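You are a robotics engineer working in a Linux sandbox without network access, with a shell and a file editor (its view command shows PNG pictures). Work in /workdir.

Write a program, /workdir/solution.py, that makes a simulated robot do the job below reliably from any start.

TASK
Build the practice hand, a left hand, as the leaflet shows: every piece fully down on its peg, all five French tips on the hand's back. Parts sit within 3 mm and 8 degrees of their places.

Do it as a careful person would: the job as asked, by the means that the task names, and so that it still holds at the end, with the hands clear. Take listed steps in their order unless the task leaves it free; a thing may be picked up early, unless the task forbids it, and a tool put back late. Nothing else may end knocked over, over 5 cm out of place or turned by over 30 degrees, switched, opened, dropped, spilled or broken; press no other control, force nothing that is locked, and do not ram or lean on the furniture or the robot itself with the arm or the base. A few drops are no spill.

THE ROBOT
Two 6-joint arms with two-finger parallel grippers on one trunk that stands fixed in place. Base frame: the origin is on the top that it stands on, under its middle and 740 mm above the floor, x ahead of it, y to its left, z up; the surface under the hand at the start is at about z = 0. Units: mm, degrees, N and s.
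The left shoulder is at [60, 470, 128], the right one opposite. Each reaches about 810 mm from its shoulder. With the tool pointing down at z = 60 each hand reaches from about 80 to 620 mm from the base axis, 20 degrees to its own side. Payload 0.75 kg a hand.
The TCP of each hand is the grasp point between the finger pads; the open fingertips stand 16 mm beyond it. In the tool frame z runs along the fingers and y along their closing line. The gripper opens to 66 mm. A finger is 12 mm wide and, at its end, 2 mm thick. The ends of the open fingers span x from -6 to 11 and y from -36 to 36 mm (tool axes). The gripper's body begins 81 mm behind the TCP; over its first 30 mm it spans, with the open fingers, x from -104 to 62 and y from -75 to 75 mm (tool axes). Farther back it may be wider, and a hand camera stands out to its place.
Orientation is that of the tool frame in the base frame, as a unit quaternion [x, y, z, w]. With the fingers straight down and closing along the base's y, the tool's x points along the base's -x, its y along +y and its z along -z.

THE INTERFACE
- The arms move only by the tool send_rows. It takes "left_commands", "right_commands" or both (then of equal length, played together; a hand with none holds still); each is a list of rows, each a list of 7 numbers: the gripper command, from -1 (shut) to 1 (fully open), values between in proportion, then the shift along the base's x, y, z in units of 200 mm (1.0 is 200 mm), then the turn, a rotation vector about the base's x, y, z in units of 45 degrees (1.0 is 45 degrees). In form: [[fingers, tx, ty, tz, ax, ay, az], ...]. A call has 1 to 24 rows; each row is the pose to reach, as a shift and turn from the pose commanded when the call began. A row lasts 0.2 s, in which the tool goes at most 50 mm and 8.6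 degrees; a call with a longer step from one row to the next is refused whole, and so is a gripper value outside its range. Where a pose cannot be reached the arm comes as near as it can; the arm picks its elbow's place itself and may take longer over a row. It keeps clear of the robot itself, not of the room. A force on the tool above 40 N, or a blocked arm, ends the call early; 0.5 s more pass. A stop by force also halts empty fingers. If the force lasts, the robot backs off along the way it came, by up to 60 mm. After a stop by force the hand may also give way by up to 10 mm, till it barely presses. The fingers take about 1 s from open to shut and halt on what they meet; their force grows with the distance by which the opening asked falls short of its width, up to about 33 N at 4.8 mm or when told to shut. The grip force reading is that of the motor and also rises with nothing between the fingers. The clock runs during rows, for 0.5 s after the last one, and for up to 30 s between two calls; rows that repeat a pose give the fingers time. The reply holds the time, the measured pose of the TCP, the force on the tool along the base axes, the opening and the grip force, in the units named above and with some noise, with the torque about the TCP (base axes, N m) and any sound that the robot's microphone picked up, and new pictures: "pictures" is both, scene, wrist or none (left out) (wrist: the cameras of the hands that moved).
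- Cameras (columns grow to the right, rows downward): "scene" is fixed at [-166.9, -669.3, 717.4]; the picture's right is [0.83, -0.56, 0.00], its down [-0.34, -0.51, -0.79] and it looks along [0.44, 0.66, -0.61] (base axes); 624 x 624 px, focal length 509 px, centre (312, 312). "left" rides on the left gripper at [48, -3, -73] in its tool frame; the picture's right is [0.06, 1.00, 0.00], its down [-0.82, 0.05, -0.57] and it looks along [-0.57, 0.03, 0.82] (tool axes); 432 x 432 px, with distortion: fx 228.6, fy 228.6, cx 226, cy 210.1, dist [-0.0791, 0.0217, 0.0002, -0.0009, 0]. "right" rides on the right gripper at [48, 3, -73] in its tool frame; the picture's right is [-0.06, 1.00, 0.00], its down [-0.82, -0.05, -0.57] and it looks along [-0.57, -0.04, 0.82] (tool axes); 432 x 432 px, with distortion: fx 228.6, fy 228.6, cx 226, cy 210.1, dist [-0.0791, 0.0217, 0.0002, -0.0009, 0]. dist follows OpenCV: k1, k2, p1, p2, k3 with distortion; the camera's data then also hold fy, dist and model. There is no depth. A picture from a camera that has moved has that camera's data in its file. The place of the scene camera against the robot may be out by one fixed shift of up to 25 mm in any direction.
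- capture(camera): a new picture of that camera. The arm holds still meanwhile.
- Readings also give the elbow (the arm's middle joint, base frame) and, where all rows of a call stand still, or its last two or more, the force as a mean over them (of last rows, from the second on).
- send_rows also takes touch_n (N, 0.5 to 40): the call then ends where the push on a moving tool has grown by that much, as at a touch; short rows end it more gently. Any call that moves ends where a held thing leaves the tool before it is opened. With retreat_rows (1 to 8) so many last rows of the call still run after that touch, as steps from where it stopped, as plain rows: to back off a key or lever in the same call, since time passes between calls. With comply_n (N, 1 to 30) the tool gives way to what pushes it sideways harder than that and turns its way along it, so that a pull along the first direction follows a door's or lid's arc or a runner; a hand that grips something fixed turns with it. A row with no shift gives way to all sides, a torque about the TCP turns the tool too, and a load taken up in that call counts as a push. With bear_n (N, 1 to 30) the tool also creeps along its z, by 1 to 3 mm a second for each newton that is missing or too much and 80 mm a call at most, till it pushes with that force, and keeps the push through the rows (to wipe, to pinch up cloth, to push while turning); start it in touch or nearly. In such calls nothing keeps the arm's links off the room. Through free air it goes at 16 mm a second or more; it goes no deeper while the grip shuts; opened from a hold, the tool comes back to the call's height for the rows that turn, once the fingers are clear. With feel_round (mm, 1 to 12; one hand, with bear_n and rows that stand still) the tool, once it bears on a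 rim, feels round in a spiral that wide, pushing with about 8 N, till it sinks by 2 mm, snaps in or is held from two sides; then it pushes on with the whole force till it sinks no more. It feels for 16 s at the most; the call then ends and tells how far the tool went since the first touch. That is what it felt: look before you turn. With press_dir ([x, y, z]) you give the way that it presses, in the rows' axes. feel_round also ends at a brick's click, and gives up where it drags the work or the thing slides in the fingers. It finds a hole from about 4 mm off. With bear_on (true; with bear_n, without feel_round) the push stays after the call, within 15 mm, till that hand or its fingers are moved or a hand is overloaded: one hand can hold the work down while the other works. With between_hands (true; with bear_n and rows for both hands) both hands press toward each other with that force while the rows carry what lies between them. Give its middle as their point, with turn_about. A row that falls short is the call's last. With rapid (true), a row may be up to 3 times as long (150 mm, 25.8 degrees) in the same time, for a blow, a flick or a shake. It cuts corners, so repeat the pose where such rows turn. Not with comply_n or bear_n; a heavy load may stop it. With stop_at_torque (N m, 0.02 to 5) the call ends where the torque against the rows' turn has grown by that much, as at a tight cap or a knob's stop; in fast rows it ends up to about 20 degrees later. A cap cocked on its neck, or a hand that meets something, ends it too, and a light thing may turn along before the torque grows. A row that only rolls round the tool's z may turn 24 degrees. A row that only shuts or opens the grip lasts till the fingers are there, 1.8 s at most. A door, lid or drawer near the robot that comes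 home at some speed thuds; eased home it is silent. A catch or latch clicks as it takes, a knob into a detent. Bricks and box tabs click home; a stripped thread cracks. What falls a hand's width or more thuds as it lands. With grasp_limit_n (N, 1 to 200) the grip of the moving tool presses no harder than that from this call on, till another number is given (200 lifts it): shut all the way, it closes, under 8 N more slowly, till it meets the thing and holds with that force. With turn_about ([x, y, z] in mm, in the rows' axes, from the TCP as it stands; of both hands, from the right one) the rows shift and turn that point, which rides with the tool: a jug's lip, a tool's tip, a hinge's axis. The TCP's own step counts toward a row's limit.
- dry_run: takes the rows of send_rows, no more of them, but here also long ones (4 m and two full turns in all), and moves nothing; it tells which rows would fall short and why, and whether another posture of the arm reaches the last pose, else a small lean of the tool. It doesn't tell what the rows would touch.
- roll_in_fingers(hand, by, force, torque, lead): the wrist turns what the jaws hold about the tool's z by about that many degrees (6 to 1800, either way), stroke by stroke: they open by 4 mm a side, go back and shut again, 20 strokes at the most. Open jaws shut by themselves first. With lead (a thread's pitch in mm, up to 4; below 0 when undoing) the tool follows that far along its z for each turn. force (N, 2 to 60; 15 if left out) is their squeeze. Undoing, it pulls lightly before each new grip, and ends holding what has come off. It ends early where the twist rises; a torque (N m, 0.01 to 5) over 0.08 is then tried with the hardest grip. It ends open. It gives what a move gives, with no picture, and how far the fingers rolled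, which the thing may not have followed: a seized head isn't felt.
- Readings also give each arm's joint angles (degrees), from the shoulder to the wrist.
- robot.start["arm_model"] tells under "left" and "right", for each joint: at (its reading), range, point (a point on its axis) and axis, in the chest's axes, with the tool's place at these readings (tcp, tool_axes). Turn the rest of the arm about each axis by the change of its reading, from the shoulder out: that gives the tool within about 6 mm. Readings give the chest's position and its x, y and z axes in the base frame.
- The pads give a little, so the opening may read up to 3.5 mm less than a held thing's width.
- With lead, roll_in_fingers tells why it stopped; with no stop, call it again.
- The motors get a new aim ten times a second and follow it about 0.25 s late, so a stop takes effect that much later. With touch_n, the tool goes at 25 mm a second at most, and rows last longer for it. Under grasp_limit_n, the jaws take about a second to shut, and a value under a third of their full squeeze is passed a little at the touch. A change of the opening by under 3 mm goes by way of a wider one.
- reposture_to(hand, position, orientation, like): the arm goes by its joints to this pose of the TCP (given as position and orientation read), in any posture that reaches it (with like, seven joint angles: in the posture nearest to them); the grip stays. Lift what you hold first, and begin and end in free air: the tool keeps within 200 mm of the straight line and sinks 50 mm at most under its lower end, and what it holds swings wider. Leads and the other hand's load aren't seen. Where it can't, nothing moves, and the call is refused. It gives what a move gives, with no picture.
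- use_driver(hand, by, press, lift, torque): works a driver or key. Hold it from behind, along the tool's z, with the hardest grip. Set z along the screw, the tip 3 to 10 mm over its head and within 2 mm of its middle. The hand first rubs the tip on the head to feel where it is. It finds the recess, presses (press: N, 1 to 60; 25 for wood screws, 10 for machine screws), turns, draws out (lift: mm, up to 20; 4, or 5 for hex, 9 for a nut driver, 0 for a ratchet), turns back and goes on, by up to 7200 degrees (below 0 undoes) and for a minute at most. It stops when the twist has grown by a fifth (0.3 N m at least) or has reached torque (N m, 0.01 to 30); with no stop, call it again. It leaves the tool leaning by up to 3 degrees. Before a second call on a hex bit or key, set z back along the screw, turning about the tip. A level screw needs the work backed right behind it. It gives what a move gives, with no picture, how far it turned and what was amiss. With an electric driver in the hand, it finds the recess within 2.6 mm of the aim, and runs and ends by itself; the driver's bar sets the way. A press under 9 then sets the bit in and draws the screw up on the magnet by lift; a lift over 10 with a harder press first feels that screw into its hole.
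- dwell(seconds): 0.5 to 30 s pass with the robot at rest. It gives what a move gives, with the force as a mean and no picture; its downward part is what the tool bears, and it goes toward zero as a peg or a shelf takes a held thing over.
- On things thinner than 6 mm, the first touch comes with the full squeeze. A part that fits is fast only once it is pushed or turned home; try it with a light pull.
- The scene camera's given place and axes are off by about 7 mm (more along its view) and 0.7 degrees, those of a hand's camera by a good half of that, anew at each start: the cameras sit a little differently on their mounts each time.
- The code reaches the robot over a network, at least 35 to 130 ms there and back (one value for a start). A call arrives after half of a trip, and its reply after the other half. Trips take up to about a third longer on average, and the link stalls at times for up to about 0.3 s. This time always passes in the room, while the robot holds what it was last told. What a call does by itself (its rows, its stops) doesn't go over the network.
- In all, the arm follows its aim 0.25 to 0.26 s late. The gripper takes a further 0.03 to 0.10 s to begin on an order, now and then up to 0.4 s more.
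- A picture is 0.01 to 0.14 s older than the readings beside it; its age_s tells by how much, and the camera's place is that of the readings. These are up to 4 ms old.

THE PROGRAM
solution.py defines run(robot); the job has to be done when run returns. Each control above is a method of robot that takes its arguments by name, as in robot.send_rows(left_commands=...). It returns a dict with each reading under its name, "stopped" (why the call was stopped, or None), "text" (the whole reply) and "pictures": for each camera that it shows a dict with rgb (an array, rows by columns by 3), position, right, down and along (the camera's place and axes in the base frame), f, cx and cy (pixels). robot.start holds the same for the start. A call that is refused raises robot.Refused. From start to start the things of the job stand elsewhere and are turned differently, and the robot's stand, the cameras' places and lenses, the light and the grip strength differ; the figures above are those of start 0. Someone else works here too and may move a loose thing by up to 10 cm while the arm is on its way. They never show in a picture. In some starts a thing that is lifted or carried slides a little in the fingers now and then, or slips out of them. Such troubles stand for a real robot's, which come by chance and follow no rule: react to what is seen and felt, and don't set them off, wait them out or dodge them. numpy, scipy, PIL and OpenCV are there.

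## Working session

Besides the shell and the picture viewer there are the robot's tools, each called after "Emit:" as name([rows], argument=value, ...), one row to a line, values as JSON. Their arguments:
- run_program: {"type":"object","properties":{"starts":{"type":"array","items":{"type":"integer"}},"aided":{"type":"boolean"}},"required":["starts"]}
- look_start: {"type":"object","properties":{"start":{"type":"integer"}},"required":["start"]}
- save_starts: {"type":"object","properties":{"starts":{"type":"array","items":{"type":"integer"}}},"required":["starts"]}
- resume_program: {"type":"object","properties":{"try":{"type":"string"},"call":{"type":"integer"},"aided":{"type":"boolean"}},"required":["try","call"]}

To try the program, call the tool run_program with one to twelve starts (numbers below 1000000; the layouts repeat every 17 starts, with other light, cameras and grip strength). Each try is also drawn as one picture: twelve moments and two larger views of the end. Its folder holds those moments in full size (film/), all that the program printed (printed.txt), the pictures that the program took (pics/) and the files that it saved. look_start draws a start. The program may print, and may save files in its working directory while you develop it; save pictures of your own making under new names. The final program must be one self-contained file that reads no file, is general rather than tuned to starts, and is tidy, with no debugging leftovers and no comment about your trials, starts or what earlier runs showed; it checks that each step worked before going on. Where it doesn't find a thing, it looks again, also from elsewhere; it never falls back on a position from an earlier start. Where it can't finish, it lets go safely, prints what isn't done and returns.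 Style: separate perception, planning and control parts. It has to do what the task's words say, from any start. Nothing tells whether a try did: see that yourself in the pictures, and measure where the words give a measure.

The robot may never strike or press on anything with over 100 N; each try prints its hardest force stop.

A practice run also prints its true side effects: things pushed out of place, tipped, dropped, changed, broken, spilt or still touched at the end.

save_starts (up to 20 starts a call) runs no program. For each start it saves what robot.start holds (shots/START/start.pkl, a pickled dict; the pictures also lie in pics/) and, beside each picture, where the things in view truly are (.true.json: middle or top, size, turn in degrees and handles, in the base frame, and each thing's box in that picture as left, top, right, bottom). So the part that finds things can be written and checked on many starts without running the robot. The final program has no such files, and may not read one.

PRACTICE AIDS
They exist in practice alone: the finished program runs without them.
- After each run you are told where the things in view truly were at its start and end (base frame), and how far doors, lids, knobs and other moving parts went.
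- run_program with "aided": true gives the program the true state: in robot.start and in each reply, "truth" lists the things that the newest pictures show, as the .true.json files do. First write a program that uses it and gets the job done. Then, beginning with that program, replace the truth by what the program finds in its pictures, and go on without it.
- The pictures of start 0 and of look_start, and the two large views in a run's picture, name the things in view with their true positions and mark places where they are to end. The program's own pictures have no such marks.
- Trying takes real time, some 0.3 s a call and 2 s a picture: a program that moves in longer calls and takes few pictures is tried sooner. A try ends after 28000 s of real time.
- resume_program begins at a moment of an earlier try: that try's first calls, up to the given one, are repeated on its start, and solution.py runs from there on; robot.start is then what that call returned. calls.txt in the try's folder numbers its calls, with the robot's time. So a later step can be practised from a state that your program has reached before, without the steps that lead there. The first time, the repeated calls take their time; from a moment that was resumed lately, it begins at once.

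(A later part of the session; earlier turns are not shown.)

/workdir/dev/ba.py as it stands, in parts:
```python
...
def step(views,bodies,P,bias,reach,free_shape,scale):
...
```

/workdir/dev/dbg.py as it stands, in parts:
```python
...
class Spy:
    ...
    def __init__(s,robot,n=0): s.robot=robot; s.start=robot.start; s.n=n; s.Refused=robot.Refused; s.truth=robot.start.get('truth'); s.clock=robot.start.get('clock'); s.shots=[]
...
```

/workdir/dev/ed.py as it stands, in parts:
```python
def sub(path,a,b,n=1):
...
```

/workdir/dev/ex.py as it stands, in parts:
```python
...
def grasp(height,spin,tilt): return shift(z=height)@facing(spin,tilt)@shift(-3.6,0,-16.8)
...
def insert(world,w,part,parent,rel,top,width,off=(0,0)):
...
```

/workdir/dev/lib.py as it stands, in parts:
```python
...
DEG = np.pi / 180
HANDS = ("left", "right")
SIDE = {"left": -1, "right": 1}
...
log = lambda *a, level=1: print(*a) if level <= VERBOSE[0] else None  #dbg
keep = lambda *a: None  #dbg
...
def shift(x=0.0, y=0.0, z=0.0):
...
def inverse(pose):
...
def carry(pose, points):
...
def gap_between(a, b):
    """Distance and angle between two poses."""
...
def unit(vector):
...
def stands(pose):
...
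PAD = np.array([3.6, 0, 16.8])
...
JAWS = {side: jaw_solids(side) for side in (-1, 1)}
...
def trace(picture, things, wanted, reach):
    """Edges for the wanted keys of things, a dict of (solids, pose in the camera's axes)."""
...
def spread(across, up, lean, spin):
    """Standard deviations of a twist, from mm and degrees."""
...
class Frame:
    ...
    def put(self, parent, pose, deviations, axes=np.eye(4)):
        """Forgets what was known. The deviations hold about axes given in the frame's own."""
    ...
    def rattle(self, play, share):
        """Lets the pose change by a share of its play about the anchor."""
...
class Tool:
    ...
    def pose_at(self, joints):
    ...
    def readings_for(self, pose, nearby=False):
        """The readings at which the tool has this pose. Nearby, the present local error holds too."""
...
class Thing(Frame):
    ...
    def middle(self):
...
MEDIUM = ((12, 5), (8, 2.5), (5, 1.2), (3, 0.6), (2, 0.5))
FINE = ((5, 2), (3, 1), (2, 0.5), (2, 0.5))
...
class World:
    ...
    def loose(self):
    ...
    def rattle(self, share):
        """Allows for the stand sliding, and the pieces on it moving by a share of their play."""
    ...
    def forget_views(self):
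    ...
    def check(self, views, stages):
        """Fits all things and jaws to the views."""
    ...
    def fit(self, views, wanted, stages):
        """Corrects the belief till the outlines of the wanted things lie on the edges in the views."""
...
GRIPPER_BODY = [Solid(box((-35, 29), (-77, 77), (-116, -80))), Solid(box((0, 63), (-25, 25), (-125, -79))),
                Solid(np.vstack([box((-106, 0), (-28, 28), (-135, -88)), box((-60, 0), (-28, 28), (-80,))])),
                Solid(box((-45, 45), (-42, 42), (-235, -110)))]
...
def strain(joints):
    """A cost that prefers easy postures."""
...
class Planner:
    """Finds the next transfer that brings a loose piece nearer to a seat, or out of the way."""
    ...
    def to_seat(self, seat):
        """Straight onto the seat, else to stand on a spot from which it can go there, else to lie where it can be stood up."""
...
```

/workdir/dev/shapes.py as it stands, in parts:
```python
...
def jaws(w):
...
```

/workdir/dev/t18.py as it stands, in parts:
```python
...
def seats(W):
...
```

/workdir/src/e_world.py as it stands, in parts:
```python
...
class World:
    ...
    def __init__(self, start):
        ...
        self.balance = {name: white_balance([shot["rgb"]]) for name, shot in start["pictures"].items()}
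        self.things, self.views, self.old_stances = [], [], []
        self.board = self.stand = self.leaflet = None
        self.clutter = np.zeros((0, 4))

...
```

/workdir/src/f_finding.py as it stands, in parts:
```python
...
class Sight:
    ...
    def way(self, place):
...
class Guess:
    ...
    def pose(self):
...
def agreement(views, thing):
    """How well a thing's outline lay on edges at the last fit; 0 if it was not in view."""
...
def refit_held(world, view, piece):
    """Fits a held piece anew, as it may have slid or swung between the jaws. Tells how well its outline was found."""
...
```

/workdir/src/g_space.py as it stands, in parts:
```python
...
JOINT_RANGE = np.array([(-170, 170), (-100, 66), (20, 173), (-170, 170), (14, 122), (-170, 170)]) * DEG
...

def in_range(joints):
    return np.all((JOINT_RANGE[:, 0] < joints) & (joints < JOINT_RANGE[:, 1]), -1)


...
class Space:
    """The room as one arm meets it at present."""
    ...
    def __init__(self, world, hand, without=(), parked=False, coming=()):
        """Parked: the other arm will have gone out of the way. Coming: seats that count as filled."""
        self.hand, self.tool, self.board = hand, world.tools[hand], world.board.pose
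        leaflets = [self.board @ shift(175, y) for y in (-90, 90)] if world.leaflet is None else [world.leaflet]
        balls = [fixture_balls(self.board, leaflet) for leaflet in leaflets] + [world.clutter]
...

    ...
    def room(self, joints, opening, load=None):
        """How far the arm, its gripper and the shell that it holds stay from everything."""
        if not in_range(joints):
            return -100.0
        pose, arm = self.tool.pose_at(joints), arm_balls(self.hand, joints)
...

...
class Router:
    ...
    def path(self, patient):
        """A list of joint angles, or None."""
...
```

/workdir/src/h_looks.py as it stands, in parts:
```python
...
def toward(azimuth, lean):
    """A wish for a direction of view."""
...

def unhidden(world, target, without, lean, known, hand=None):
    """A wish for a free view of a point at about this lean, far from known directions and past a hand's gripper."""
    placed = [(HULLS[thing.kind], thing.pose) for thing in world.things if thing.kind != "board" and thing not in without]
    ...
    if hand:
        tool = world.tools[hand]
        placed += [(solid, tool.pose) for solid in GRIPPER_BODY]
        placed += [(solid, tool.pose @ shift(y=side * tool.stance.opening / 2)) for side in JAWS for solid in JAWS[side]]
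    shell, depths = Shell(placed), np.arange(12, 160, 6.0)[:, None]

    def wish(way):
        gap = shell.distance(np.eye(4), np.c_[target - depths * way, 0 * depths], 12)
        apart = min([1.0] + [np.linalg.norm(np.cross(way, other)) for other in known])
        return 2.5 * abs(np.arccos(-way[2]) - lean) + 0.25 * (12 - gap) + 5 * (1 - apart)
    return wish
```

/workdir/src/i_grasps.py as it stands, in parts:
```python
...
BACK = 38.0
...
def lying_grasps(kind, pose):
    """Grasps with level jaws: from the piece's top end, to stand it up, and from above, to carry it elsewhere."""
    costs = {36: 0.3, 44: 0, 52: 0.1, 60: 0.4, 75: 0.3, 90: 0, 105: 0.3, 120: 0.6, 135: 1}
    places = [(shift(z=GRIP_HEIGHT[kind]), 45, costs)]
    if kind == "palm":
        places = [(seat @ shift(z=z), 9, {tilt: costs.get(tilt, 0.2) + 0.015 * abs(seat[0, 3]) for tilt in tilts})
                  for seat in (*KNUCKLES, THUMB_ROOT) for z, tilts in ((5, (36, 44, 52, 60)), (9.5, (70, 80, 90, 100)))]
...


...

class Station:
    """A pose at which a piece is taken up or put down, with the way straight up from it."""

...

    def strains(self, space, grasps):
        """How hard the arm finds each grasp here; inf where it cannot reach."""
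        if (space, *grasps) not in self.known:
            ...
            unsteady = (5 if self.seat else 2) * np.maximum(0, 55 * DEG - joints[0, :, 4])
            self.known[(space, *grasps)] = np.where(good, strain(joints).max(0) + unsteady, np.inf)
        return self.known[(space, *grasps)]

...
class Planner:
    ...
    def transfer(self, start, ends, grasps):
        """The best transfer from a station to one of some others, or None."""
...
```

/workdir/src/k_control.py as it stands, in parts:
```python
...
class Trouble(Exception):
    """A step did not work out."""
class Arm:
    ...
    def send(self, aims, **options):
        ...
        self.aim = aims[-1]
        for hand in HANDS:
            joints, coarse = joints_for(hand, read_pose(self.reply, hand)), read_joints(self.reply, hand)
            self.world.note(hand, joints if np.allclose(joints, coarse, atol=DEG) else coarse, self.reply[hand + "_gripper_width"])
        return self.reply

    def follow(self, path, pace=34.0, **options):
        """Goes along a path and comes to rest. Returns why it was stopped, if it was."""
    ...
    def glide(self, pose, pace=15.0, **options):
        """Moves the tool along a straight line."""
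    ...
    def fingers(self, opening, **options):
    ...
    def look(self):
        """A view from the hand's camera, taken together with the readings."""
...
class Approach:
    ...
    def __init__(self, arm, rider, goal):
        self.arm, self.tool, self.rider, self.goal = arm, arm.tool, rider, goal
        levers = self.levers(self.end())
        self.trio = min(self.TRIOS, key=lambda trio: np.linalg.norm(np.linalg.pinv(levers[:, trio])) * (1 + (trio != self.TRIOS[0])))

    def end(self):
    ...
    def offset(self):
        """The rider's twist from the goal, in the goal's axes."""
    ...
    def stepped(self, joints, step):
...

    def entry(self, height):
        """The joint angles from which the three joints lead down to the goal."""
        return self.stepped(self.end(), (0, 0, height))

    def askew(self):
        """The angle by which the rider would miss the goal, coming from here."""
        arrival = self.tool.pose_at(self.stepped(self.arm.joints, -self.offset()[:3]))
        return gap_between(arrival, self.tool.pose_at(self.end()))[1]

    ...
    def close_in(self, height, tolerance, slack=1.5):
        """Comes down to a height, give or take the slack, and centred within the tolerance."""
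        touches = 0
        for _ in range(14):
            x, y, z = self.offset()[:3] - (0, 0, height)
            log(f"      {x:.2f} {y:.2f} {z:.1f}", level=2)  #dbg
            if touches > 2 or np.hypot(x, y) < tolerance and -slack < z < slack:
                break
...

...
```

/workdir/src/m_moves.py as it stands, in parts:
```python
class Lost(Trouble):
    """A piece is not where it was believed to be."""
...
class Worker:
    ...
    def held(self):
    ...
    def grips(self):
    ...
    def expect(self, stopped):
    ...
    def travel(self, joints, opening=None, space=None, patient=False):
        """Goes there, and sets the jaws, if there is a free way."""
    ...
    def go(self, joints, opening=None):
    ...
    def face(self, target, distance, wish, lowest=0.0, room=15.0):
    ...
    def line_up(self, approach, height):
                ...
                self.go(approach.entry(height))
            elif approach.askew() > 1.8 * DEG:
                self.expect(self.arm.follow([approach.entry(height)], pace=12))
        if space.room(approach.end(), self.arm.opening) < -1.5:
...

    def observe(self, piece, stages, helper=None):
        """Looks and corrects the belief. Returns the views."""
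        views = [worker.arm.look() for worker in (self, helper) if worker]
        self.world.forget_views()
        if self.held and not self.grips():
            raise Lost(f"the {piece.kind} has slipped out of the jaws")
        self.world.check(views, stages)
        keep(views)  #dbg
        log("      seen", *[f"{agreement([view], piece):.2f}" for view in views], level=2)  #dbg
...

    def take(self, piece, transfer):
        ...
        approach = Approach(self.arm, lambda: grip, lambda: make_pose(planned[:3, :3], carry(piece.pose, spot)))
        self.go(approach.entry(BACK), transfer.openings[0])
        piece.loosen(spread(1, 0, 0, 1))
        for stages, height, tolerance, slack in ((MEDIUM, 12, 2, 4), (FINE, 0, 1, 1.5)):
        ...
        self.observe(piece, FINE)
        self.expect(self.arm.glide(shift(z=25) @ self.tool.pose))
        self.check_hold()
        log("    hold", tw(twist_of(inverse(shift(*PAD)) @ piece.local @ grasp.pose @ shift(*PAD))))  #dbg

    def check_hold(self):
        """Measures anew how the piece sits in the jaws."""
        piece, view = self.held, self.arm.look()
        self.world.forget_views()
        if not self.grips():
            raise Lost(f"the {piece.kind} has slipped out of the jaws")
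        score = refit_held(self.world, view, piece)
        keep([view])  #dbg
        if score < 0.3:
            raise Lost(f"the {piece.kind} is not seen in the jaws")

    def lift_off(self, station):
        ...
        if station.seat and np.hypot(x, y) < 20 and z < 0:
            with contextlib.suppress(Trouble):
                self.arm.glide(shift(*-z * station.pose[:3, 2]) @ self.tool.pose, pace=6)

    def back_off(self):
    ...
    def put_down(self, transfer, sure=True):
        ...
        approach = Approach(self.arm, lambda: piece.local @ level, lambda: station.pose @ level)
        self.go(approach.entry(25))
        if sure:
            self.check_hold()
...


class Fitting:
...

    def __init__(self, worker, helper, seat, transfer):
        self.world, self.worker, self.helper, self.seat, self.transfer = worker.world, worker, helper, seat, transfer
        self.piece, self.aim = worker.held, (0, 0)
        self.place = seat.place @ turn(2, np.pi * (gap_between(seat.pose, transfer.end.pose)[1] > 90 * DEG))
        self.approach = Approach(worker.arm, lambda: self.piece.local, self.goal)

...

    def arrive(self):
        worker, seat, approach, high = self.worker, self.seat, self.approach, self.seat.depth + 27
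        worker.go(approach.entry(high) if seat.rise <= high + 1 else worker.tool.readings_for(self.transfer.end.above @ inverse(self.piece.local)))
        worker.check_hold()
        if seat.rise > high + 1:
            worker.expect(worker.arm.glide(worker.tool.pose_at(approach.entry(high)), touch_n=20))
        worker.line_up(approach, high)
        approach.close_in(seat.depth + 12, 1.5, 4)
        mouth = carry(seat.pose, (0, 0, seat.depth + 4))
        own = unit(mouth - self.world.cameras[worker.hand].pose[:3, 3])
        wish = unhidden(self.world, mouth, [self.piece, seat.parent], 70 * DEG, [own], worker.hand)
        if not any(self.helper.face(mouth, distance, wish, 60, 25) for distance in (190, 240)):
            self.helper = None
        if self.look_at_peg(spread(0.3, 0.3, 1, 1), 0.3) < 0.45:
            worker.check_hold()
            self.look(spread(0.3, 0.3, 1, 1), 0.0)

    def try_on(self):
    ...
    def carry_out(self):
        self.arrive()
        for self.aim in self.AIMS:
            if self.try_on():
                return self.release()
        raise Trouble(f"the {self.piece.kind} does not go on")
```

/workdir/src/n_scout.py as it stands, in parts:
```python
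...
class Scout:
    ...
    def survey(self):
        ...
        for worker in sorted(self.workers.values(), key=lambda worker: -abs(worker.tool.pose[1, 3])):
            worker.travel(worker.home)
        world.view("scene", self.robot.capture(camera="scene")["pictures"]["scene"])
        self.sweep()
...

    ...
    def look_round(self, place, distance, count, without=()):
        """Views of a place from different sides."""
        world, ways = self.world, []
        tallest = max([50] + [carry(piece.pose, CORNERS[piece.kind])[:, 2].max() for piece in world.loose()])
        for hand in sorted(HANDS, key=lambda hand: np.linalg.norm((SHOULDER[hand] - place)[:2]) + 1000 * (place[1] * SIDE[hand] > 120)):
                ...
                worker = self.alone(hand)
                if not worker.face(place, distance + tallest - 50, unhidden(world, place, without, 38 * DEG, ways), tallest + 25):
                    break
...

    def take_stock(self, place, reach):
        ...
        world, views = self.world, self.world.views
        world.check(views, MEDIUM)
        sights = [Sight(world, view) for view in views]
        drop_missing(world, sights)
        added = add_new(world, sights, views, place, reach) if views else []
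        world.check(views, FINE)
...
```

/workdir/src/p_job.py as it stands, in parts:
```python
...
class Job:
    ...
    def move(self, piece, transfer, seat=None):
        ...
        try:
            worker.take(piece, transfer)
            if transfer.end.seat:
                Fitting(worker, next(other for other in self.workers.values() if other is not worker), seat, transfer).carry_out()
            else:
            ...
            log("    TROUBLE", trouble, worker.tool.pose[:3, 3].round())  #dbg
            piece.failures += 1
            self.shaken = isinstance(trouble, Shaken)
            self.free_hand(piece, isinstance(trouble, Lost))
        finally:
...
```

```bash
cd /workdir && cat dev/endcmp.py; ls runs/024_start17 | grep -v -e '^v[0-9]' -e '^adv'; cat dev/ed.py; cat src/d_belief.py | sed -n '60,202p'
```

```text
import sys,glob,json; sys.path.insert(0,'/workdir/dev')
from dbg import *
for d in sorted(glob.glob('/workdir/runs/'+sys.argv[1])):
    spy,job=pickle.load(open(d+'/end.pkl','rb')); w=job.world
    print(d[14:],' '.join('%s%.0f'%(s.kind[0],wrap(yaw_of(s.piece.pose)-90*DEG,np.pi)/DEG) for s in job.seats if s.piece))
calls.txt
end.pkl
film
film.png
full.txt
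pics
printed.txt
solution.py
def sub(path,a,b,n=1):
    path='/workdir/src/'+path
    s=open(path).read(); assert a in s,(path,a); open(path,'w').write(s.replace(a,b,n))
        outer, slopes = self.parent.locate(stances) if self.parent else (np.eye(4), np.zeros((6, len(self.belief.mean))))
        anchor = outer @ self.anchor
        pose = anchor @ nudge(self.belief.mean[self.slot])
        slopes[:, self.slot] += adjoint(make_pose(anchor[:3, :3], pose[:3, 3]))
        return pose, slopes

    @property
    def pose(self):
        return self.locate()[0]

    @property
    def local(self):
        return self.anchor @ nudge(self.belief.mean[self.slot])

    def put(self, parent, pose, deviations, axes=np.eye(4)):
        """Forgets what was known. The deviations hold about axes given in the frame's own."""
        self.parent, self.anchor = parent, pose
        self.belief.reset(self.slot)
        self.loosen(deviations, axes)

    def loosen(self, deviations, axes=np.eye(4)):
        root = adjoint(axes) * deviations
        self.belief.cov[self.slot, self.slot] += root @ root.T

    def scale(self, factors):
        belief, factors = self.belief, np.broadcast_to(factors, 6)
        belief.mean[self.slot] *= factors
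        belief.cov[self.slot] *= factors[:, None]
        belief.cov[:, self.slot] *= factors

    def rattle(self, play, share):
        """Lets the pose change by a share of its play about the anchor."""
        self.scale(np.sqrt(1 - share ** 2))
        self.loosen(share * play)

    def turn_round(self):
        """Gives the same pose axes that are turned by half a turn about z."""
        self.anchor = self.anchor @ turn(2, np.pi)
        self.scale((-1, -1, 1, -1, -1, 1))


class Stance:
    """An arm's readings at one moment, with the part of their error that changes from place to place."""

    def __init__(self, joints, opening, slot):
        self.joints, self.opening, self.slot = joints, opening, slot


class Tool:
    """Where an arm's tool truly is, given the readings of its motors."""
    MASSES = ((1, (30, 0, 170), 1.0), (2, (0, 0, 130), 0.7), (5, (0, 0, 90), 0.9))
    GIVE = np.array([0, 0, 0.07, 0.2, 0.03, 0]) * DEG
    USUAL_TORQUE = np.array([0, 6.0, 3.4, 0, 0, 0])
    WOBBLE = spread(0.5, 0.5, 0.15, 0.2)

    def __init__(self, belief, hand, joints, opening):
        self.belief, self.hand = belief, hand
        self.offsets = belief.claim(np.array([2, 2, 2, 2.5, 2.5, 2.5]) * DEG)
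        self.give = belief.claim(np.array([0, 0.02, 0.05, 0.12, 0.1, 0]) * DEG)
        self.foot = Frame(belief, None, shift(*SHOULDER[hand]), spread(5, 3, 0.4, 0))
        self.stance = Stance(joints, opening, belief.claim(self.WOBBLE))

    def moved(self, joints, opening):
        """Starts a new stance and returns the old one."""
        old = self.stance
        share = 0.995 * np.exp(-(np.linalg.norm(joints - old.joints) / (22 * DEG)) ** 1.5)
        self.stance = Stance(joints, opening, self.belief.follow(old.slot, share, self.WOBBLE))
        return old

    def torques(self, joints):
        frames = joint_frames(self.hand, joints)
        twists, torques = joint_twists(self.hand, frames), -self.USUAL_TORQUE
        for link, middle, mass in self.MASSES:
            x, y, _ = carry(frames[link], middle)
            torques[:link + 1] -= (twists[2] + twists[3] * y - twists[4] * x)[:link + 1] * mass * 9.81e-3
        return torques

    def bent(self, joints):
        mean = self.belief.mean
        return joints + mean[self.offsets] + (self.GIVE + mean[self.give]) * self.torques(joints)

    def root(self):
        return self.foot.local @ shift(*-SHOULDER[self.hand])

    def locate(self, stances=None):
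        stance = stances[self.hand] if stances else self.stance
        frames, root, slopes = joint_frames(self.hand, self.bent(stance.joints)), self.root(), self.foot.locate()[1]
        slopes[:, self.offsets] = adjoint(root) @ joint_twists(self.hand, frames)
        slopes[:, self.give] = slopes[:, self.offsets] * self.torques(stance.joints)
        slopes[:, stance.slot] = adjoint(root @ frames[-1])
        return root @ frames[-1] @ nudge(self.belief.mean[stance.slot]), slopes

    @property
    def pose(self):
        return self.locate()[0]

    def pose_at(self, joints):
        return self.root() @ tool_pose(self.hand, self.bent(joints))

    def rough_readings(self, poses):
        """The readings for many poses at once, leaving out how the links give."""
        return joints_for(self.hand, inverse(self.root()) @ poses) - self.belief.mean[self.offsets]

    def readings_for(self, pose, nearby=False):
        """The readings at which the tool has this pose. Nearby, the present local error holds too."""
        rough = self.rough_readings(pose @ inverse(nudge(self.belief.mean[self.stance.slot])) if nearby else pose)
        return 2 * rough + self.belief.mean[self.offsets] - self.bent(rough)


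class Thing(Frame):
    inspected, under_way, failures = False, False, 0

    def __init__(self, belief, kind, parent, pose, deviations):
        super().__init__(belief, parent, pose, deviations)
        self.kind, self.solids = kind, SHAPES[kind]

    @property
    def middle(self):
        return carry(self.pose, MIDDLES[self.kind])


class View:
    """A picture, the camera that took it and the stances of both arms at that time."""

    def __init__(self, picture, camera, stances):
        self.picture, self.camera, self.stances, self.edges = picture, camera, stances, {}

    @property
    def pose(self):
        return self.camera.locate(self.stances)[0]


def blurred(weight, pull, pose, size, slack):
    """Weakens normal equations by what a model and a picture cannot tell about a thing at this pose."""
    middle = pose[:3, 3]
    far = np.linalg.norm(middle)
    floor = np.diag(spread(0.0006 * far, 0.0006 * far, 8 / size, 8 / size) ** 2)
    floor[:3, :3] += np.outer(middle, middle) * (0.0006 * far / size) ** 2
    lever = adjoint(shift(*middle))
    system = np.eye(6) + weight @ lever @ floor @ lever.T * (slack / 0.5) ** 2
    return np.linalg.solve(system, weight), np.linalg.solve(system, pull)
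```

```bash
cd /workdir && sed -n '1,290p' src/f_finding.py
```

```text
# ============================================================================= perception: finding


def floor_places(view, height, stride):
    """Every few pixels: where the ray meets a level plane, and what the colour is like."""
    picture, pose = view.picture, view.pose
    line = np.arange(-1.1, 1.1, stride * picture.pixel)
    xy = np.stack(np.meshgrid(line, line), -1)
    like, rays = likeness(picture.colours(xy)), np.dstack([xy, np.ones(xy.shape[:2])]) @ pose[:3, :3].T
    keep = picture.shows(xy) & (rays[..., 2] < -0.2)
    return pose[:3, 3] + rays[keep] * (height - pose[2, 3]) / rays[keep][:, 2:], like[keep]


def find_board(world, view):
    """Adds the board and the stand where the scene camera shows them."""
    places, like = floor_places(view, BOARD_TOP, 3)
    near = (abs(places[:, 0] - 300) < 450) & (abs(places[:, 1]) < 600)
    places, votes, half = places[near], (like[:, TEAL] - 0.7 * like[:, GREY])[near], np.array(BOARD_SIZE) / 2
    best = (-np.inf, None)
    for yaw in np.arange(-12, 13, 2) * DEG:
        local = carry(turn(2, -yaw), places)
        xs, ys = np.arange(120, 440, 4.0), np.arange(-180, 200, 4.0)
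        sums = (abs(local[:, 0] - xs[:, None]) < half[0]) * votes @ (abs(local[:, 1] - ys[:, None]) < half[1]).T
        i, j = np.unravel_index(sums.argmax(), sums.shape)
        best = max(best, (sums[i, j], turn(2, yaw) @ shift(xs[i], ys[j])), key=lambda entry: entry[0])
    world.board = world.add("board", None, best[1], spread(40, 0, 0, 3))
    world.stand = world.add("stand", world.board, shift(60, 0, BOARD_TOP) @ turn(2, -90 * DEG), spread(8, 0, 0, 4))
    world.fit([view], [world.board], MEDIUM)


class Sight:
    """A view whose place is settled, to be laid flat on the floor. What known things cover counts for nothing."""
    MASK, SPAN = 560, 1.2

    def __init__(self, world, view):
        self.picture, self.pose, self.board = view.picture, view.pose, world.board.pose
        self.open = np.ones((self.MASK, self.MASK), np.uint8)
        if world.leaflet is not None:
            self.cover(self.open, [LEAFLET], inverse(self.pose) @ world.leaflet, 7)
        self.cover(self.open, MAST, inverse(self.pose), 3)
        for key, (solids, pose) in world.arrange(view)[0].items():
            if isinstance(key, tuple):
                self.cover(self.open, solids, pose, 5)
        self.leave_out([thing for thing in world.things if thing.parent])

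    def leave_out(self, things):
        self.free = self.open.copy()
        for thing in things:
            if thing.kind != "board":
                self.cover(self.free, thing.solids, inverse(self.pose) @ thing.pose, 5)

    def cover(self, mask, solids, pose, border):
        for solid in solids:
            points = carry(pose, solid.points)
            front, behind = points[points[:, 2] > 10], points[points[:, 2] <= 10]
            if len(front):
                share = (front[:, None, 2:] - 10) / (front[:, None, 2:] - behind[:, 2:])
                points = np.vstack([front, (front[:, None] + share * (behind - front[:, None])).reshape(-1, 3)])
                ring = cv2.convexHull(np.int32(self.cells(points[:, :2] / points[:, 2:]).round()))
                cv2.fillConvexPoly(mask, ring, 0)
                cv2.polylines(mask, [ring], True, 0, border)

    def cells(self, xy):
        return np.float32((xy / self.SPAN + 1) * self.MASK / 2)

    def colours(self, points):
        """For a two-dimensional array of points: the colours, and whether they are seen."""
        seen = carry(inverse(self.pose), points)
        xy = seen[..., :2] / np.maximum(seen[..., 2:], 1)
        return self.picture.colours(xy), cv2.remap(self.free, self.cells(xy), None, cv2.INTER_NEAREST) & self.picture.shows(xy)

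    def sample(self, points):
        """What the colours at these points are like; all zero where they are not seen."""
        colours, seen = self.colours(points)
        return likeness(colours) * seen[..., None]

    def worth(self, place):
        """How much it tells of what is at a place."""
        patch = place + box((-12, 0, 12), (-12, 0, 12), (4, 28))
        sharpness = 1 / np.linalg.norm(place - self.pose[:3, 3]) / self.picture.pixel
        return np.mean(self.sample(patch[None]).max(2) > 0) ** 4 * min(sharpness, 1.3) ** 2

    def support(self, kind, pose):
        """Of a piece supposed here: the share that has a piece's colours, and the share that is in view."""
        like = self.sample(carry(pose, CORES[kind])[None])[0]
        own, floor = like[:, [SKIN, GOLD, PINK]].sum(), like[:, [TEAL, GREY]].sum()
        return own / (own + floor + 1e-6), (own + floor) / len(like)

    def way(self, place):
        return unit(place - self.pose[:3, 3])


def find_leaflet(world, sights):
    """The pose of the leaflet's foot, behind the board, from the black shapes that are printed on it."""
    rings = [np.vstack([oval(a * size, b * size + more, 0, y, z, 2, 16)[:, [2, 0, 1]] for y, z, a, b in LEAFLET_BLOTS])
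             for size, more in ((0.8, 0), (1.15, 4))]
    poses = [world.board.pose @ shift(x, y) for x in range(163, 212, 8) for y in range(-140, 141, 4)]
    scores = np.zeros(len(poses))
    for sight in sights:
        (dark, seen), (light, also) = (sight.colours(np.array([carry(pose @ SHEET, ring) for pose in poses])) for ring in rings)
        scores += (np.log((light.mean(2) + 20) / (dark.mean(2) + 20)) * seen * also).sum(1)
    return poses[scores.argmax()]


def best_sights(sights, place, count=4):
    """The sights that tell most of a place, from different sides, each with its worth."""
    rest, chosen = [(sight, sight.worth(place)) for sight in sights], []
    while rest and len(chosen) < count:
        rest.sort(key=lambda entry: entry[1] * min([0.6] + [np.linalg.norm(entry[0].way(place) - s.way(place)) for s, _ in chosen]))
        chosen.append(rest.pop())
    return [(sight, worth) for sight, worth in chosen if worth > 0.25 * chosen[0][1]]


def level_grid(middle, half, step):
    """Points of a level square or rectangle; the first index runs along y."""
    xs, ys = (middle[n] + step * np.arange(-int(half[n] / step), int(half[n] / step) + 1) for n in (0, 1))
    return np.stack([*np.meshgrid(xs, ys), np.full((len(ys), len(xs)), middle[2])], -1)


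def patches(world, sights, stuffs, least_area, step=3.0):
    """Points of each patch of the table where most sights show these stuffs, the largest patch first."""
    grid = level_grid((270, 0, 0), (390, 560), step)
    grid[..., 2] = floor_under(sights[0].board, grid) + 6
    pro, contra = np.zeros((2, *grid.shape[:2]))
    for sight in sights:
        like = sight.sample(grid) * (np.linalg.norm(grid - sight.pose[:3, 3], axis=2) * sight.picture.pixel < 2.4)[..., None]
        pro += like[..., stuffs].sum(2) > 0.6
        contra += like[..., TEAL] + like[..., GREY] > 0.8
    found = np.uint8((pro > 0) & (pro >= 1.5 * contra) & world.open_table(grid))
    count, labels = cv2.connectedComponents(cv2.morphologyEx(found, cv2.MORPH_CLOSE, np.ones((3, 3), np.uint8)))
    groups = [grid[(labels == n) & (found > 0)] for n in range(1, count)]
    return sorted((group for group in groups if len(group) * step ** 2 >= least_area), key=len, reverse=True)


@functools.lru_cache(None)
def resting(kind, roll):
    """A piece's pose on the floor with its middle over the origin: standing, or lying on the side that the roll gives."""
    poses = [np.eye(4)] if roll is None else [turn(1, pitch * DEG) @ turn(2, roll * DEG) for pitch in range(80, 101)]
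    heights = [carry(pose, MIDDLES[kind])[2] - carry(pose, CORNERS[kind])[:, 2].min() for pose in poses]
    pose = poses[np.argmin(heights)]
    return shift(*(0, 0, min(heights)) - carry(pose, MIDDLES[kind])) @ pose


class Guess:
    """A piece at a place on the floor. Roll and yaw are in degrees."""

    def __init__(self, kind, roll, yaw, place, score=0.0):
        self.kind, self.roll, self.yaw, self.place, self.score = kind, roll, yaw, place, score

    @property
    def pose(self):
        return shift(*self.place) @ turn(2, self.yaw * DEG) @ resting(self.kind, self.roll)


class Matcher:
    """Slides the shadows of pieces over sights laid flat, to find what explains their colours best."""

    def __init__(self, sights, place, half, step):
        self.grid, self.step, self.layers = level_grid(place, (half, half), step), step, []
        board = floor_under(sights[0][0].board, self.grid) > 0
        for sight, worth in sights:
            skin, plain, pink, gold, _, teal, _, _ = np.moveaxis(sight.sample(self.grid), -1, 0)
            floor = teal + plain * ~board
            gains = (skin + 0.5 * pink + 0.3 * gold - floor, plain * board - teal, pink + 0.6 * skin - floor, gold + 0.2 * skin - floor)
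            self.layers.append((sight.pose[:3, 3], np.float32(gains) * np.float32(worth * abs(sight.way(place)[2]) * step ** 2)))

    def match(self, guess, reach):
        """The guess at its best place within reach."""
        margin, pose, corner = int(reach / self.step), guess.pose, self.grid[0, 0]
        solids = [(carry(pose, solid.points), carry(pose, solid.middle), solid.stuff) for solid in SHAPES[guess.kind]]
        scores = np.zeros((2 * margin + 1, 2 * margin + 1), np.float32)
        for eye, gains in self.layers:
            solids.sort(key=lambda solid: -(solid[1] - eye) @ (solid[1] - eye))
            shadows = [((eye + (points - eye) * (eye[2] - corner[2]) / (eye[2] - points[:, 2:]) - corner)[:, :2] / self.step)
                       for points, _, _ in solids]
            low = np.clip(np.vstack(shadows).min(0).astype(int) - 1, margin, len(self.grid) - margin - 2)
            high = np.clip(np.vstack(shadows).max(0).astype(int) + 2, low + 1, len(self.grid) - margin)
            drawn = np.zeros((high - low)[::-1] * 3, np.uint8)
            for shadow, (_, _, stuff) in zip(shadows, solids):
                cv2.fillConvexPoly(drawn, cv2.convexHull(np.int32((shadow - low) * 3 + 1.5)), stuff + 1)
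            for stuff in {solid[2] for solid in solids}:
                share = cv2.resize(np.float32(drawn == stuff + 1), tuple(high - low), interpolation=cv2.INTER_AREA)
                window = gains[stuff, low[1] - margin:high[1] + margin, low[0] - margin:high[0] + margin]
                scores += cv2.matchTemplate(window, share, cv2.TM_CCORR)
        _, score, _, at = cv2.minMaxLoc(scores)
        return Guess(guess.kind, guess.roll, guess.yaw, guess.place + np.r_[np.subtract(at, margin), 0] * self.step, score)


def best_of(guesses):
    return max(guesses, key=lambda guess: guess.score)


def rough_guesses(sights, place, kinds, reach, step):
    """For each kind: the best guess that it stands, and the best that it lies either way round."""
    matcher, found = Matcher(sights, place, reach + 50 * step, step), []
    for kind in kinds:
        yaws = range(0, 180 if kind in EITHER_WAY else 360, 20 if step > 2 else 45)
        found.append(best_of(matcher.match(Guess(kind, None, yaw, place), reach) for yaw in yaws))
        for roll in {"cuff": (), "palm": (90, 270)}.get(kind, (90,)):
            lying = best_of(matcher.match(Guess(kind, roll, yaw, place), reach) for yaw in range(0, 360, 20))
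            found += [lying, matcher.match(Guess(kind, roll, lying.yaw + 180, place), reach)]
    return found


def refined(sights, guess):
    big = HULLS[guess.kind].radius > 30
    step, circle = 1.2 if big else 0.7, 180 if guess.kind in EITHER_WAY else 360
    guess.place[2] = floor_under(sights[0][0].board, guess.place, 2)
    matcher = Matcher(sights, guess.place, 110 * step, step)
    guess = matcher.match(guess, 9)
    if not big and guess.roll is None:
        guess = best_of(matcher.match(Guess(guess.kind, None, yaw, guess.place), 3) for yaw in range(0, circle, 20))
    guess = best_of(matcher.match(Guess(guess.kind, guess.roll, guess.yaw + more, guess.place), 3) for more in range(-12, 13, 4))
    if not big and guess.roll is not None:
        guess = best_of(matcher.match(Guess(guess.kind, roll, guess.yaw, guess.place), 3) for roll in range(0, circle, 30))
    return guess


def recognise(sights, place):
    """Guesses of what is at a place, the best first; sights come with their worth."""
    place = np.r_[place[:2], floor_under(sights[0][0].board, place)]
    big = [kind for kind in NEEDED if HULLS[kind].radius > 30]
    guesses = rough_guesses(sights, place, [kind for kind in NEEDED if kind not in big], 24, 1.5)
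    guesses += rough_guesses(sights, place, big, 45, 3)
    guesses.sort(key=lambda guess: -guess.score)
    close = [guess for guess in guesses[:7] if guess.score > 0.72 * guesses[0].score]
    return sorted((refined(sights, guess) for guess in close), key=lambda guess: -guess.score)


def agreement(views, thing):
    """How well a thing's outline lay on edges at the last fit; 0 if it was not in view."""
    seen = [view.edges[thing] for view in views if thing in view.edges]
    return np.average([edges.agreement() for edges in seen], weights=[len(edges.points) for edges in seen]) if seen else 0.0


def add_guess(world, guess):
    """Adds a piece that rests on the floor, or on the board's edge."""
    piece = world.add(guess.kind, None, guess.pose, np.zeros(6))
    edge = abs((abs(carry(inverse(world.board.pose), guess.place)[:2]) - np.array(BOARD_SIZE) / 2).max())
    askew = edge < HULLS[guess.kind].radius
    level = shift(*MIDDLES[guess.kind]) @ make_pose(guess.pose[:3, :3].T, 0)
    piece.loosen(spread(3, 2 if askew else 0.4, 5 if askew else 0.5, 12), level)
    if guess.roll is not None:
        piece.loosen(spread(0, 0, 2, 5 if guess.kind == "palm" else 20))
    return piece


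def confirm(world, views, guesses):
    """Adds the guess whose colours and outline together match the views best."""
    belief, scores = world.belief, []
    before = belief.mean.copy(), belief.cov.copy()
    for guess in guesses:
        piece = add_guess(world, guess)
        world.fit(views, [piece], MEDIUM)
        scores.append(guess.score * agreement(views, piece))
        log(f"    {guess.kind} {guess.roll} {guess.yaw} {guess.score:.0f} {agreement(views, piece):.2f}", level=2)  #dbg
        world.remove(piece)
        belief.mean[:], belief.cov[:] = before
    piece = add_guess(world, guesses[np.argmax(scores)])
    world.fit(views, [piece], MEDIUM)
    return piece


def refit_held(world, view, piece):
    """Fits a held piece anew, as it may have slid or swung between the jaws. Tells how well its outline was found."""
    belief, pad, anchor, tries = world.belief, shift(*PAD), piece.anchor, []
    piece.loosen(np.array([1.5, 0.2, 1.5, 1.5 * DEG, 4 * DEG, 1.5 * DEG]), inverse(piece.local) @ pad)
    before, down = (belief.mean.copy(), belief.cov.copy()), unit(-piece.parent.pose[2, :3] * (1, 0, 1))
    for slide, swing in ((0, 0), (4, 0), (8, 0), *((0, way * angle) for angle in (10, 20, 32, 45, 60, 75) for way in (-1, 1))):
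        belief.mean[:], belief.cov[:] = before
        piece.anchor = shift(*slide * down) @ pad @ turn(1, swing * DEG) @ inverse(pad) @ anchor
        world.check([view], MEDIUM)
        tries.append((agreement([view], piece) - 0.06 * bool(tries), piece.anchor, belief.mean.copy(), belief.cov.copy()))
        if tries[0][0] > 0.5:
            break
    score, piece.anchor, belief.mean[:], belief.cov[:] = max(tries, key=lambda entry: entry[0])
    log("      held", *[f"{entry[0]:.2f}" for entry in tries], level=2)  #dbg
    if len(tries) > 1: world.fit([view], [piece], FINE[-1:])  #dbg
    return score


def drop_missing(world, sights):
    """Forgets the loose pieces whose places the sights show to be empty."""
    for piece in world.loose():
        shares = [share for sight in sights for share, seen in [sight.support(piece.kind, piece.pose)]
                  if seen > 0.7 and sight.worth(piece.middle * (1, 1, 0)) > 0.3]
        if shares and max(shares) < 0.4:
            log(f"  gone: {piece.kind} {piece.middle.round()} {np.round(shares, 2)}")  #dbg
            world.remove(piece)
```

```bash
cd /workdir && cat > /tmp/e.py <<'E'
import sys; sys.path.insert(0,'/workdir/dev')
from ed import sub
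# range widened by the present posture
sub('g_space.py','''def in_range(joints):
    return np.all((JOINT_RANGE[:, 0] < joints) & (joints < JOINT_RANGE[:, 1]), -1)''','''def in_range(joints, limits=JOINT_RANGE):
    return np.all((limits[:, 0] < joints) & (joints < limits[:, 1]), -1)''')
sub('g_space.py','''        self.hand, self.tool, self.board = hand, world.tools[hand], world.board.pose
''','''        self.hand, self.tool, self.board, self.setbacks = hand, world.tools[hand], world.board.pose, world.setbacks[hand]
        present = self.tool.stance.joints
        self.limits = np.c_[np.minimum(JOINT_RANGE[:, 0], present - DEG), np.maximum(JOINT_RANGE[:, 1], present + DEG)]
''')
sub('g_space.py','''        if not in_range(joints):
            return -100.0''','''        if not in_range(joints, self.limits):
            return -100.0''')
sub('e_world.py','''        self.things, self.views, self.old_stances = [], [], []
''','''        self.things, self.views, self.old_stances = [], [], []
        self.setbacks = {hand: [] for hand in HANDS}
''')
# setbacks
sub('i_grasps.py','''            self.known[(space, *grasps)] = np.where(good, strain(joints).max(0) + unsteady, np.inf)
''','''            failed = sum(1.5 * alike(self.pose @ poses, pose) for pose in space.setbacks)
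            self.known[(space, *grasps)] = np.where(good, strain(joints).max(0) + unsteady + failed, np.inf)
''')
sub('i_grasps.py','''class Station:
''','''def alike(poses, pose):
    """Which of the poses are much the same as another."""
    relative = inverse(pose) @ poses
    return (np.linalg.norm(relative[:, :3, 3], axis=1) < 20) & (np.trace(relative, axis1=1, axis2=2) > 2 + 2 * np.cos(20 * DEG))


class Station:
''')
sub('i_grasps.py','''        """How hard the arm finds each grasp here; inf where it cannot reach."""''','''        """How hard the arm finds each grasp here, and harder where it has failed before; inf where it cannot reach."""''')
sub('i_grasps.py','''{tilt: costs.get(tilt, 0.2) + 0.015 * abs(seat[0, 3]) for tilt in tilts})''','''{tilt: costs.get(tilt, 0.2) + 1.8 * (seat is not THUMB_ROOT) for tilt in tilts})''')
sub('i_grasps.py','''    """Grasps with level jaws: from the piece's top end, to stand it up, and from above, to carry it elsewhere."""''','''    """Grasps with level jaws: from the piece's top end, to stand it up, and from above, to carry it elsewhere.

    The palm is wider than the jaws open. It is held by a peg, best by the thumb's, which is nearest to its weight.
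    """''')
sub('p_job.py','''        try:
            worker.take(piece, transfer)
''','''        station = transfer.start
        try:
            worker.take(piece, transfer)
            station = transfer.end
''')
sub('p_job.py','''            piece.failures += 1
            self.shaken =''','''            piece.failures += 1
            self.world.setbacks[transfer.hand].append(station.pose @ transfer.grasp.pose)
            self.shaken =''')
# ceiling
sub('k_control.py','''        self.arm, self.tool, self.rider, self.goal = arm, arm.tool, rider, goal
''','''        self.arm, self.tool, self.rider, self.goal, self.ceiling = arm, arm.tool, rider, goal, np.inf
''')
sub('k_control.py','''    def entry(self, height):
        """The joint angles from which the three joints lead down to the goal."""
        return self.stepped(self.end(), (0, 0, height))
''','''    def keep_clear(self, space, opening, heights):
        """Has the three joints take over at the first of these heights that leaves the arm room, or else at the last."""
        self.ceiling = next((height for height in heights if space.room(self.entry(height), opening) > 1), heights[-1])

    def entry(self, height):
        """The joint angles at a height from which the three joints lead down to the goal, or straight above those."""
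        joints = self.stepped(self.end(), (0, 0, min(height, self.ceiling)))
        if height > self.ceiling:
            return self.tool.readings_for(shift(*(height - self.ceiling) * self.goal()[:3, 2]) @ self.tool.pose_at(joints))
        return joints
''')
sub('k_control.py','''        touches = 0
        for _ in range(14):
''','''        if self.offset()[2] > self.ceiling + 7:
            log("      sink to", self.ceiling, level=2)  #dbg
            self.arm.follow([self.entry(self.ceiling)], pace=10, touch_n=20)
        touches = 0
        for n in range(14):
''')
sub('k_control.py','''np.hypot(x, y) < tolerance and -slack''','''np.hypot(x, y) < tolerance * max(1, n / 6) and -slack''')
sub('m_moves.py','''        self.go(approach.entry(BACK), transfer.openings[0])
''','''        approach.keep_clear(Space(self.world, self.hand, [piece]), transfer.openings[0], (BACK, 24, 13))
        self.go(approach.entry(BACK), transfer.openings[0])
''')
sub('m_moves.py','''        self.go(approach.entry(25))
''','''        approach.keep_clear(Space(self.world, self.hand), self.arm.opening, (25, 15, 8))
        self.go(approach.entry(25))
''')
sub('m_moves.py','''            elif approach.askew() > 1.8 * DEG:
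''','''            elif gap_between(self.tool.pose_at(self.arm.joints), self.tool.pose_at(approach.entry(height)))[1] > 1.8 * DEG if height > approach.ceiling else approach.askew() > 1.8 * DEG:
''')
E
python /tmp/e.py; grep -n "askew" src/*.py
```

```text
src/f_finding.py:240:    askew = edge < HULLS[guess.kind].radius
src/f_finding.py:242:    piece.loosen(spread(3, 2 if askew else 0.4, 5 if askew else 0.5, 12), level)
src/k_control.py:157:    def askew(self):
src/m_moves.py:67:            log(f"    askew {approach.askew() / DEG:.1f}", tw(approach.offset()), level=2)  #dbg
src/m_moves.py:68:            if approach.askew() > 12 * DEG:
src/m_moves.py:70:            elif gap_between(self.tool.pose_at(self.arm.joints), self.tool.pose_at(approach.entry(height)))[1] > 1.8 * DEG if height > approach.ceiling else approach.askew() > 1.8 * DEG:
src/m_moves.py:215:        if approach.askew() > 2.2 * DEG:
```

```bash
cd /workdir && cat > /tmp/e.py <<'E'
import sys; sys.path.insert(0,'/workdir/dev')
from ed import sub
sub('m_moves.py','''            elif gap_between(self.tool.pose_at(self.arm.joints), self.tool.pose_at(approach.entry(height)))[1] > 1.8 * DEG if height > approach.ceiling else approach.askew() > 1.8 * DEG:
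''','''            elif approach.askew() > 1.8 * DEG:
''')
sub('k_control.py','''        arrival = self.tool.pose_at(self.stepped(self.arm.joints, -self.offset()[:3]))
''','''        x, y, z = self.offset()[:3]
        arrival = self.tool.pose_at(self.stepped(self.arm.joints, (-x, -y, -min(z, self.ceiling))))
''')
# two-view refit
sub('f_finding.py','def refit_held(world, view, piece):','def refit_held(world, views, piece):')
sub('f_finding.py','''        world.check([view], MEDIUM)
        tries.append((agreement([view], piece) - 0.06 * bool(tries), piece.anchor, belief.mean.copy(), belief.cov.copy()))
''','''        world.check(views, MEDIUM)
        doubt = 0.06 * bool(tries) + 0.001 * abs(swing)
        tries.append((agreement(views, piece) - doubt, piece.anchor, belief.mean.copy(), belief.cov.copy()))
''')
sub('f_finding.py','world.fit([view], [piece], FINE[-1:])  #dbg','world.fit(views, [piece], FINE[-1:])  #dbg')
sub('m_moves.py','''    def observe(self, piece, stages, helper=None):
        """Looks and corrects the belief. Returns the views."""
        views = [worker.arm.look() for worker in (self, helper) if worker]
        self.world.forget_views()
        if self.held and not self.grips():
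            raise Lost(f"the {piece.kind} has slipped out of the jaws")
        self.world.check(views, stages)
''','''    def views(self, helper=None):
        """New views from this hand and from the helper's."""
        views = [worker.arm.look() for worker in (self, helper) if worker]
        self.world.forget_views()
        if self.held and not self.grips():
            raise Lost(f"the {self.held.kind} has slipped out of the jaws")
        return views

    def observe(self, piece, stages, helper=None):
        """Looks and corrects the belief. Returns the views."""
        views = self.views(helper)
        self.world.check(views, stages)
''')
sub('m_moves.py','''    def check_hold(self):
        """Measures anew how the piece sits in the jaws."""
        piece, view = self.held, self.arm.look()
        self.world.forget_views()
        if not self.grips():
            raise Lost(f"the {piece.kind} has slipped out of the jaws")
        score = refit_held(self.world, view, piece)
        keep([view])  #dbg
        if score < 0.3:
            raise Lost(f"the {piece.kind} is not seen in the jaws")
''','''    def check_hold(self, helper=None):
        """Measures anew how the piece sits in the jaws."""
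        views = self.views(helper)
        score = refit_held(self.world, views, self.held)
        keep(views)  #dbg
        if score < 0.3:
            raise Lost(f"the {self.held.kind} is not seen in the jaws")
''')
sub('m_moves.py','''        self.expect(self.arm.glide(shift(z=25) @ self.tool.pose))
        self.check_hold()
''','''        down, gripped = self.tool.pose, piece.local
        self.expect(self.arm.glide(shift(z=25) @ down))
        self.check_hold()
''')
sub('m_moves.py','''@ grasp.pose @ shift(*PAD))))  #dbg
''','''@ grasp.pose @ shift(*PAD))))  #dbg
        if not stands(transfer.start.pose) and gap_between(gripped, piece.local)[1] > 10 * DEG:
            self.arm.glide(down, pace=6, touch_n=15)
            self.arm.fingers(transfer.openings[0])
            piece.put(None, transfer.start.pose, spread(3, 0.5, 1, 5))
            raise Trouble(f"the {piece.kind} hangs too heavily on this grasp")
''')
sub('m_moves.py','''        self.world, self.worker, self.helper, self.seat, self.transfer = worker.world, worker, helper, seat, transfer
        self.piece, self.aim = worker.held, (0, 0)
''','''        self.world, self.worker, self.other, self.seat, self.transfer = worker.world, worker, other, seat, transfer
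        self.piece, self.aim, self.helper, self.ways = worker.held, (0, 0), None, []
''')
sub('m_moves.py','def __init__(self, worker, helper, seat, transfer):','def __init__(self, worker, other, seat, transfer):')
sub('m_moves.py','''        worker.go(approach.entry(high) if seat.rise <= high + 1 else worker.tool.readings_for(self.transfer.end.above @ inverse(self.piece.local)))
        worker.check_hold()
        if seat.rise > high + 1:
            worker.expect(worker.arm.glide(worker.tool.pose_at(approach.entry(high)), touch_n=20))
        worker.line_up(approach, high)
        approach.close_in(seat.depth + 12, 1.5, 4)
        mouth = carry(seat.pose, (0, 0, seat.depth + 4))
        own = unit(mouth - self.world.cameras[worker.hand].pose[:3, 3])
        wish = unhidden(self.world, mouth, [self.piece, seat.parent], 70 * DEG, [own], worker.hand)
        if not any(self.helper.face(mouth, distance, wish, 60, 25) for distance in (190, 240)):
            self.helper = None
        if self.look_at_peg(spread(0.3, 0.3, 1, 1), 0.3) < 0.45:
            worker.check_hold()
            self.look(spread(0.3, 0.3, 1, 1), 0.0)
''','''        approach.keep_clear(Space(self.world, worker.hand), worker.arm.opening, (high, high - 8, high - 15))
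        if seat.rise > high + 1:
            worker.go(worker.tool.readings_for(self.transfer.end.above @ inverse(self.piece.local)))
            worker.check_hold()
            worker.expect(worker.arm.glide(worker.tool.pose_at(approach.entry(high)), touch_n=20))
        else:
            worker.go(approach.entry(high))
        self.post_helper()
        self.world.rattle(0.3)
        worker.check_hold(self.helper)
        worker.line_up(approach, high)
        approach.close_in(seat.depth + 12, 1.5, 4)
        if self.look_at_peg(spread(0.3, 0.3, 1, 1), 0.15) < 0.45:
            worker.check_hold(self.helper)
''')
sub('m_moves.py','''    def arrive(self):
''','''    def post_helper(self):
        """Brings the other camera to where it sees the peg across this one's line of sight, and not as before."""
        world, mouth = self.world, carry(self.seat.pose, (0, 0, self.seat.depth + 4))
        across = unit(np.cross(mouth - world.cameras[self.worker.hand].pose[:3, 3], (0, 0, 1)))
        clear = unhidden(world, mouth, [self.piece, self.seat.parent], 70 * DEG, self.worker.hand, mouth - self.piece.pose[:3, 3])

        def wish(way):
            return clear(way) + 4 * max(0, 0.6 - abs(way @ across)) + 4 * sameness(way, self.ways)
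        if any(self.other.face(mouth, distance, wish, 60, 25) for distance in (190, 240)):
            self.helper = self.other
            self.ways.append(unit(mouth - world.cameras[self.other.hand].pose[:3, 3]))
            log("    helper", self.ways[-1].round(2), f"{self.ways[-1] @ across:.2f}", level=2)  #dbg

    def arrive(self):
''')
sub('m_moves.py','''        for self.aim in self.AIMS:
            if self.try_on():
                return self.release()
''','''        for n, self.aim in enumerate(self.AIMS):
            if n % 4 == 3:
                self.post_helper()
            if self.try_on():
                return self.release()
''')
sub('h_looks.py','''def unhidden(world, target, without, lean, known, hand=None):
    """A wish for a free view of a point at about this lean, far from known directions and past a hand's gripper."""''','''def sameness(way, known):
    """1 for a direction of view that is among the known ones, 0 for one that is square to them all."""
    return 1 - min([1.0] + [np.linalg.norm(np.cross(way, other)) for other in known])


def unhidden(world, target, without, lean, hand=None, step=(0, 0, 0)):
    """A wish for a free view of a point at about this lean, past a hand's gripper once that has made a step."""''')
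sub('h_looks.py','''        tool = world.tools[hand]
        placed += [(solid, tool.pose) for solid in GRIPPER_BODY]
        placed += [(solid, tool.pose @ shift(y=side * tool.stance.opening / 2)) for side in JAWS for solid in JAWS[side]]
''','''        pose, opening = shift(*step) @ world.tools[hand].pose, world.tools[hand].stance.opening
        placed += [(solid, pose) for solid in GRIPPER_BODY]
        placed += [(solid, pose @ shift(y=side * opening / 2)) for side in JAWS for solid in JAWS[side]]
''')
sub('h_looks.py','''        apart = min([1.0] + [np.linalg.norm(np.cross(way, other)) for other in known])
        return 2.5 * abs(np.arccos(-way[2]) - lean) + 0.25 * (12 - gap) + 5 * (1 - apart)
''','''        return 2.5 * abs(np.arccos(-way[2]) - lean) + 0.25 * (12 - gap)
''')
sub('n_scout.py','''        world, ways = self.world, []
''','''        world, ways, clear = self.world, [], unhidden(self.world, place, without, 38 * DEG)
''')
sub('n_scout.py','unhidden(world, place, without, 38 * DEG, ways), tallest + 25)','lambda way: clear(way) + 5 * sameness(way, ways), tallest + 25)')
sub('n_scout.py','''        for hand in HANDS:
            worker, side = self.alone(hand), -SIDE[hand]
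            for (x, y), azimuth, lean in SURVEY:
                if worker.face(carry(self.world.board.pose, (x, y * side, 10)), 300, toward(veer - side * azimuth * DEG, lean * DEG), 165):
                    worker.arm.look()
''','''        for hand, ((x, y), azimuth, lean) in itertools.product(HANDS, SURVEY):
            place = carry(self.world.board.pose, (x, -SIDE[hand] * y, 10))
            with contextlib.suppress(Trouble):
                if self.alone(hand).face(place, 300, toward(veer + SIDE[hand] * azimuth * DEG, lean * DEG), 165):
                    self.workers[hand].arm.look()
''')
sub('n_scout.py','''            worker.travel(worker.home)
''','''            with contextlib.suppress(Trouble):
                worker.travel(worker.home)
''')
E
python /tmp/e.py && bash dev/mk.sh && cat > dev/t36.py <<'E'
import sys; sys.path.insert(0,'/workdir/dev')
from dbg import *
lib.log=lambda *a,**k: None
def load(run,n):
    spy,job=pickle.load(open(f'/workdir/runs/{run}/adv{n}.pkl','rb')); job.world.setbacks={h:[] for h in HANDS}; return job
def show(tr): return tr and (tr.hand,round(tr.cost,1),carry(tr.grasp.pose,PAD).round(),tr.grasp.pose[:3,2].round(2),tr.end.pose[:3,3].round(),stands(tr.end.pose),tr.openings)
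if __name__=='__main__':
  for run,n in (('024_start34',3),('024_start34',4),('024_start34',6),('024_start34',8),('024_start17',4),('023_start0',6)):
    job=load(run,n); w=job.world
    piece=[p for p in w.loose() if p.kind=='palm']
    if not piece: print(run,n,'none'); continue
    piece=piece[0]; t=time.process_time()
    print(run,n,piece.middle.round(),show(Planner(w,piece).to_seat(job.seats[2])),round(time.process_time()-t,1))
E
OMP_NUM_THREADS=1 python dev/t36.py
```

```text
024_start34 3 [ 438. -289.   13.] ('right', np.float64(1.8), array([58.,  2., 53.]), array([0.01, 0.99, 0.11]), array([ 251., -304.,   26.]), np.False_, (19, 19)) 3.1
024_start34 4 [ 237. -261.   21.] ('right', np.float64(3.0), array([11., -0., 93.]), array([-0.02,  0.83, -0.55]), array([ 236., -269.,    6.]), np.True_, (22, 22)) 1.5
024_start34 6 [ 253. -227.   21.] ('right', np.float64(3.0), array([11., -0., 93.]), array([-0.03,  0.83, -0.55]), array([ 236., -269.,    6.]), np.True_, (22, 22)) 1.1
024_start34 8 none
024_start17 4 [ 239. -261.   21.] ('right', np.float64(3.0), array([11., -0., 93.]), array([-0.02,  0.84, -0.55]), array([ 237., -269.,    6.]), np.True_, (22, 22)) 1.3
023_start0 6 [ 487. -347.   14.] None 0.7
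```

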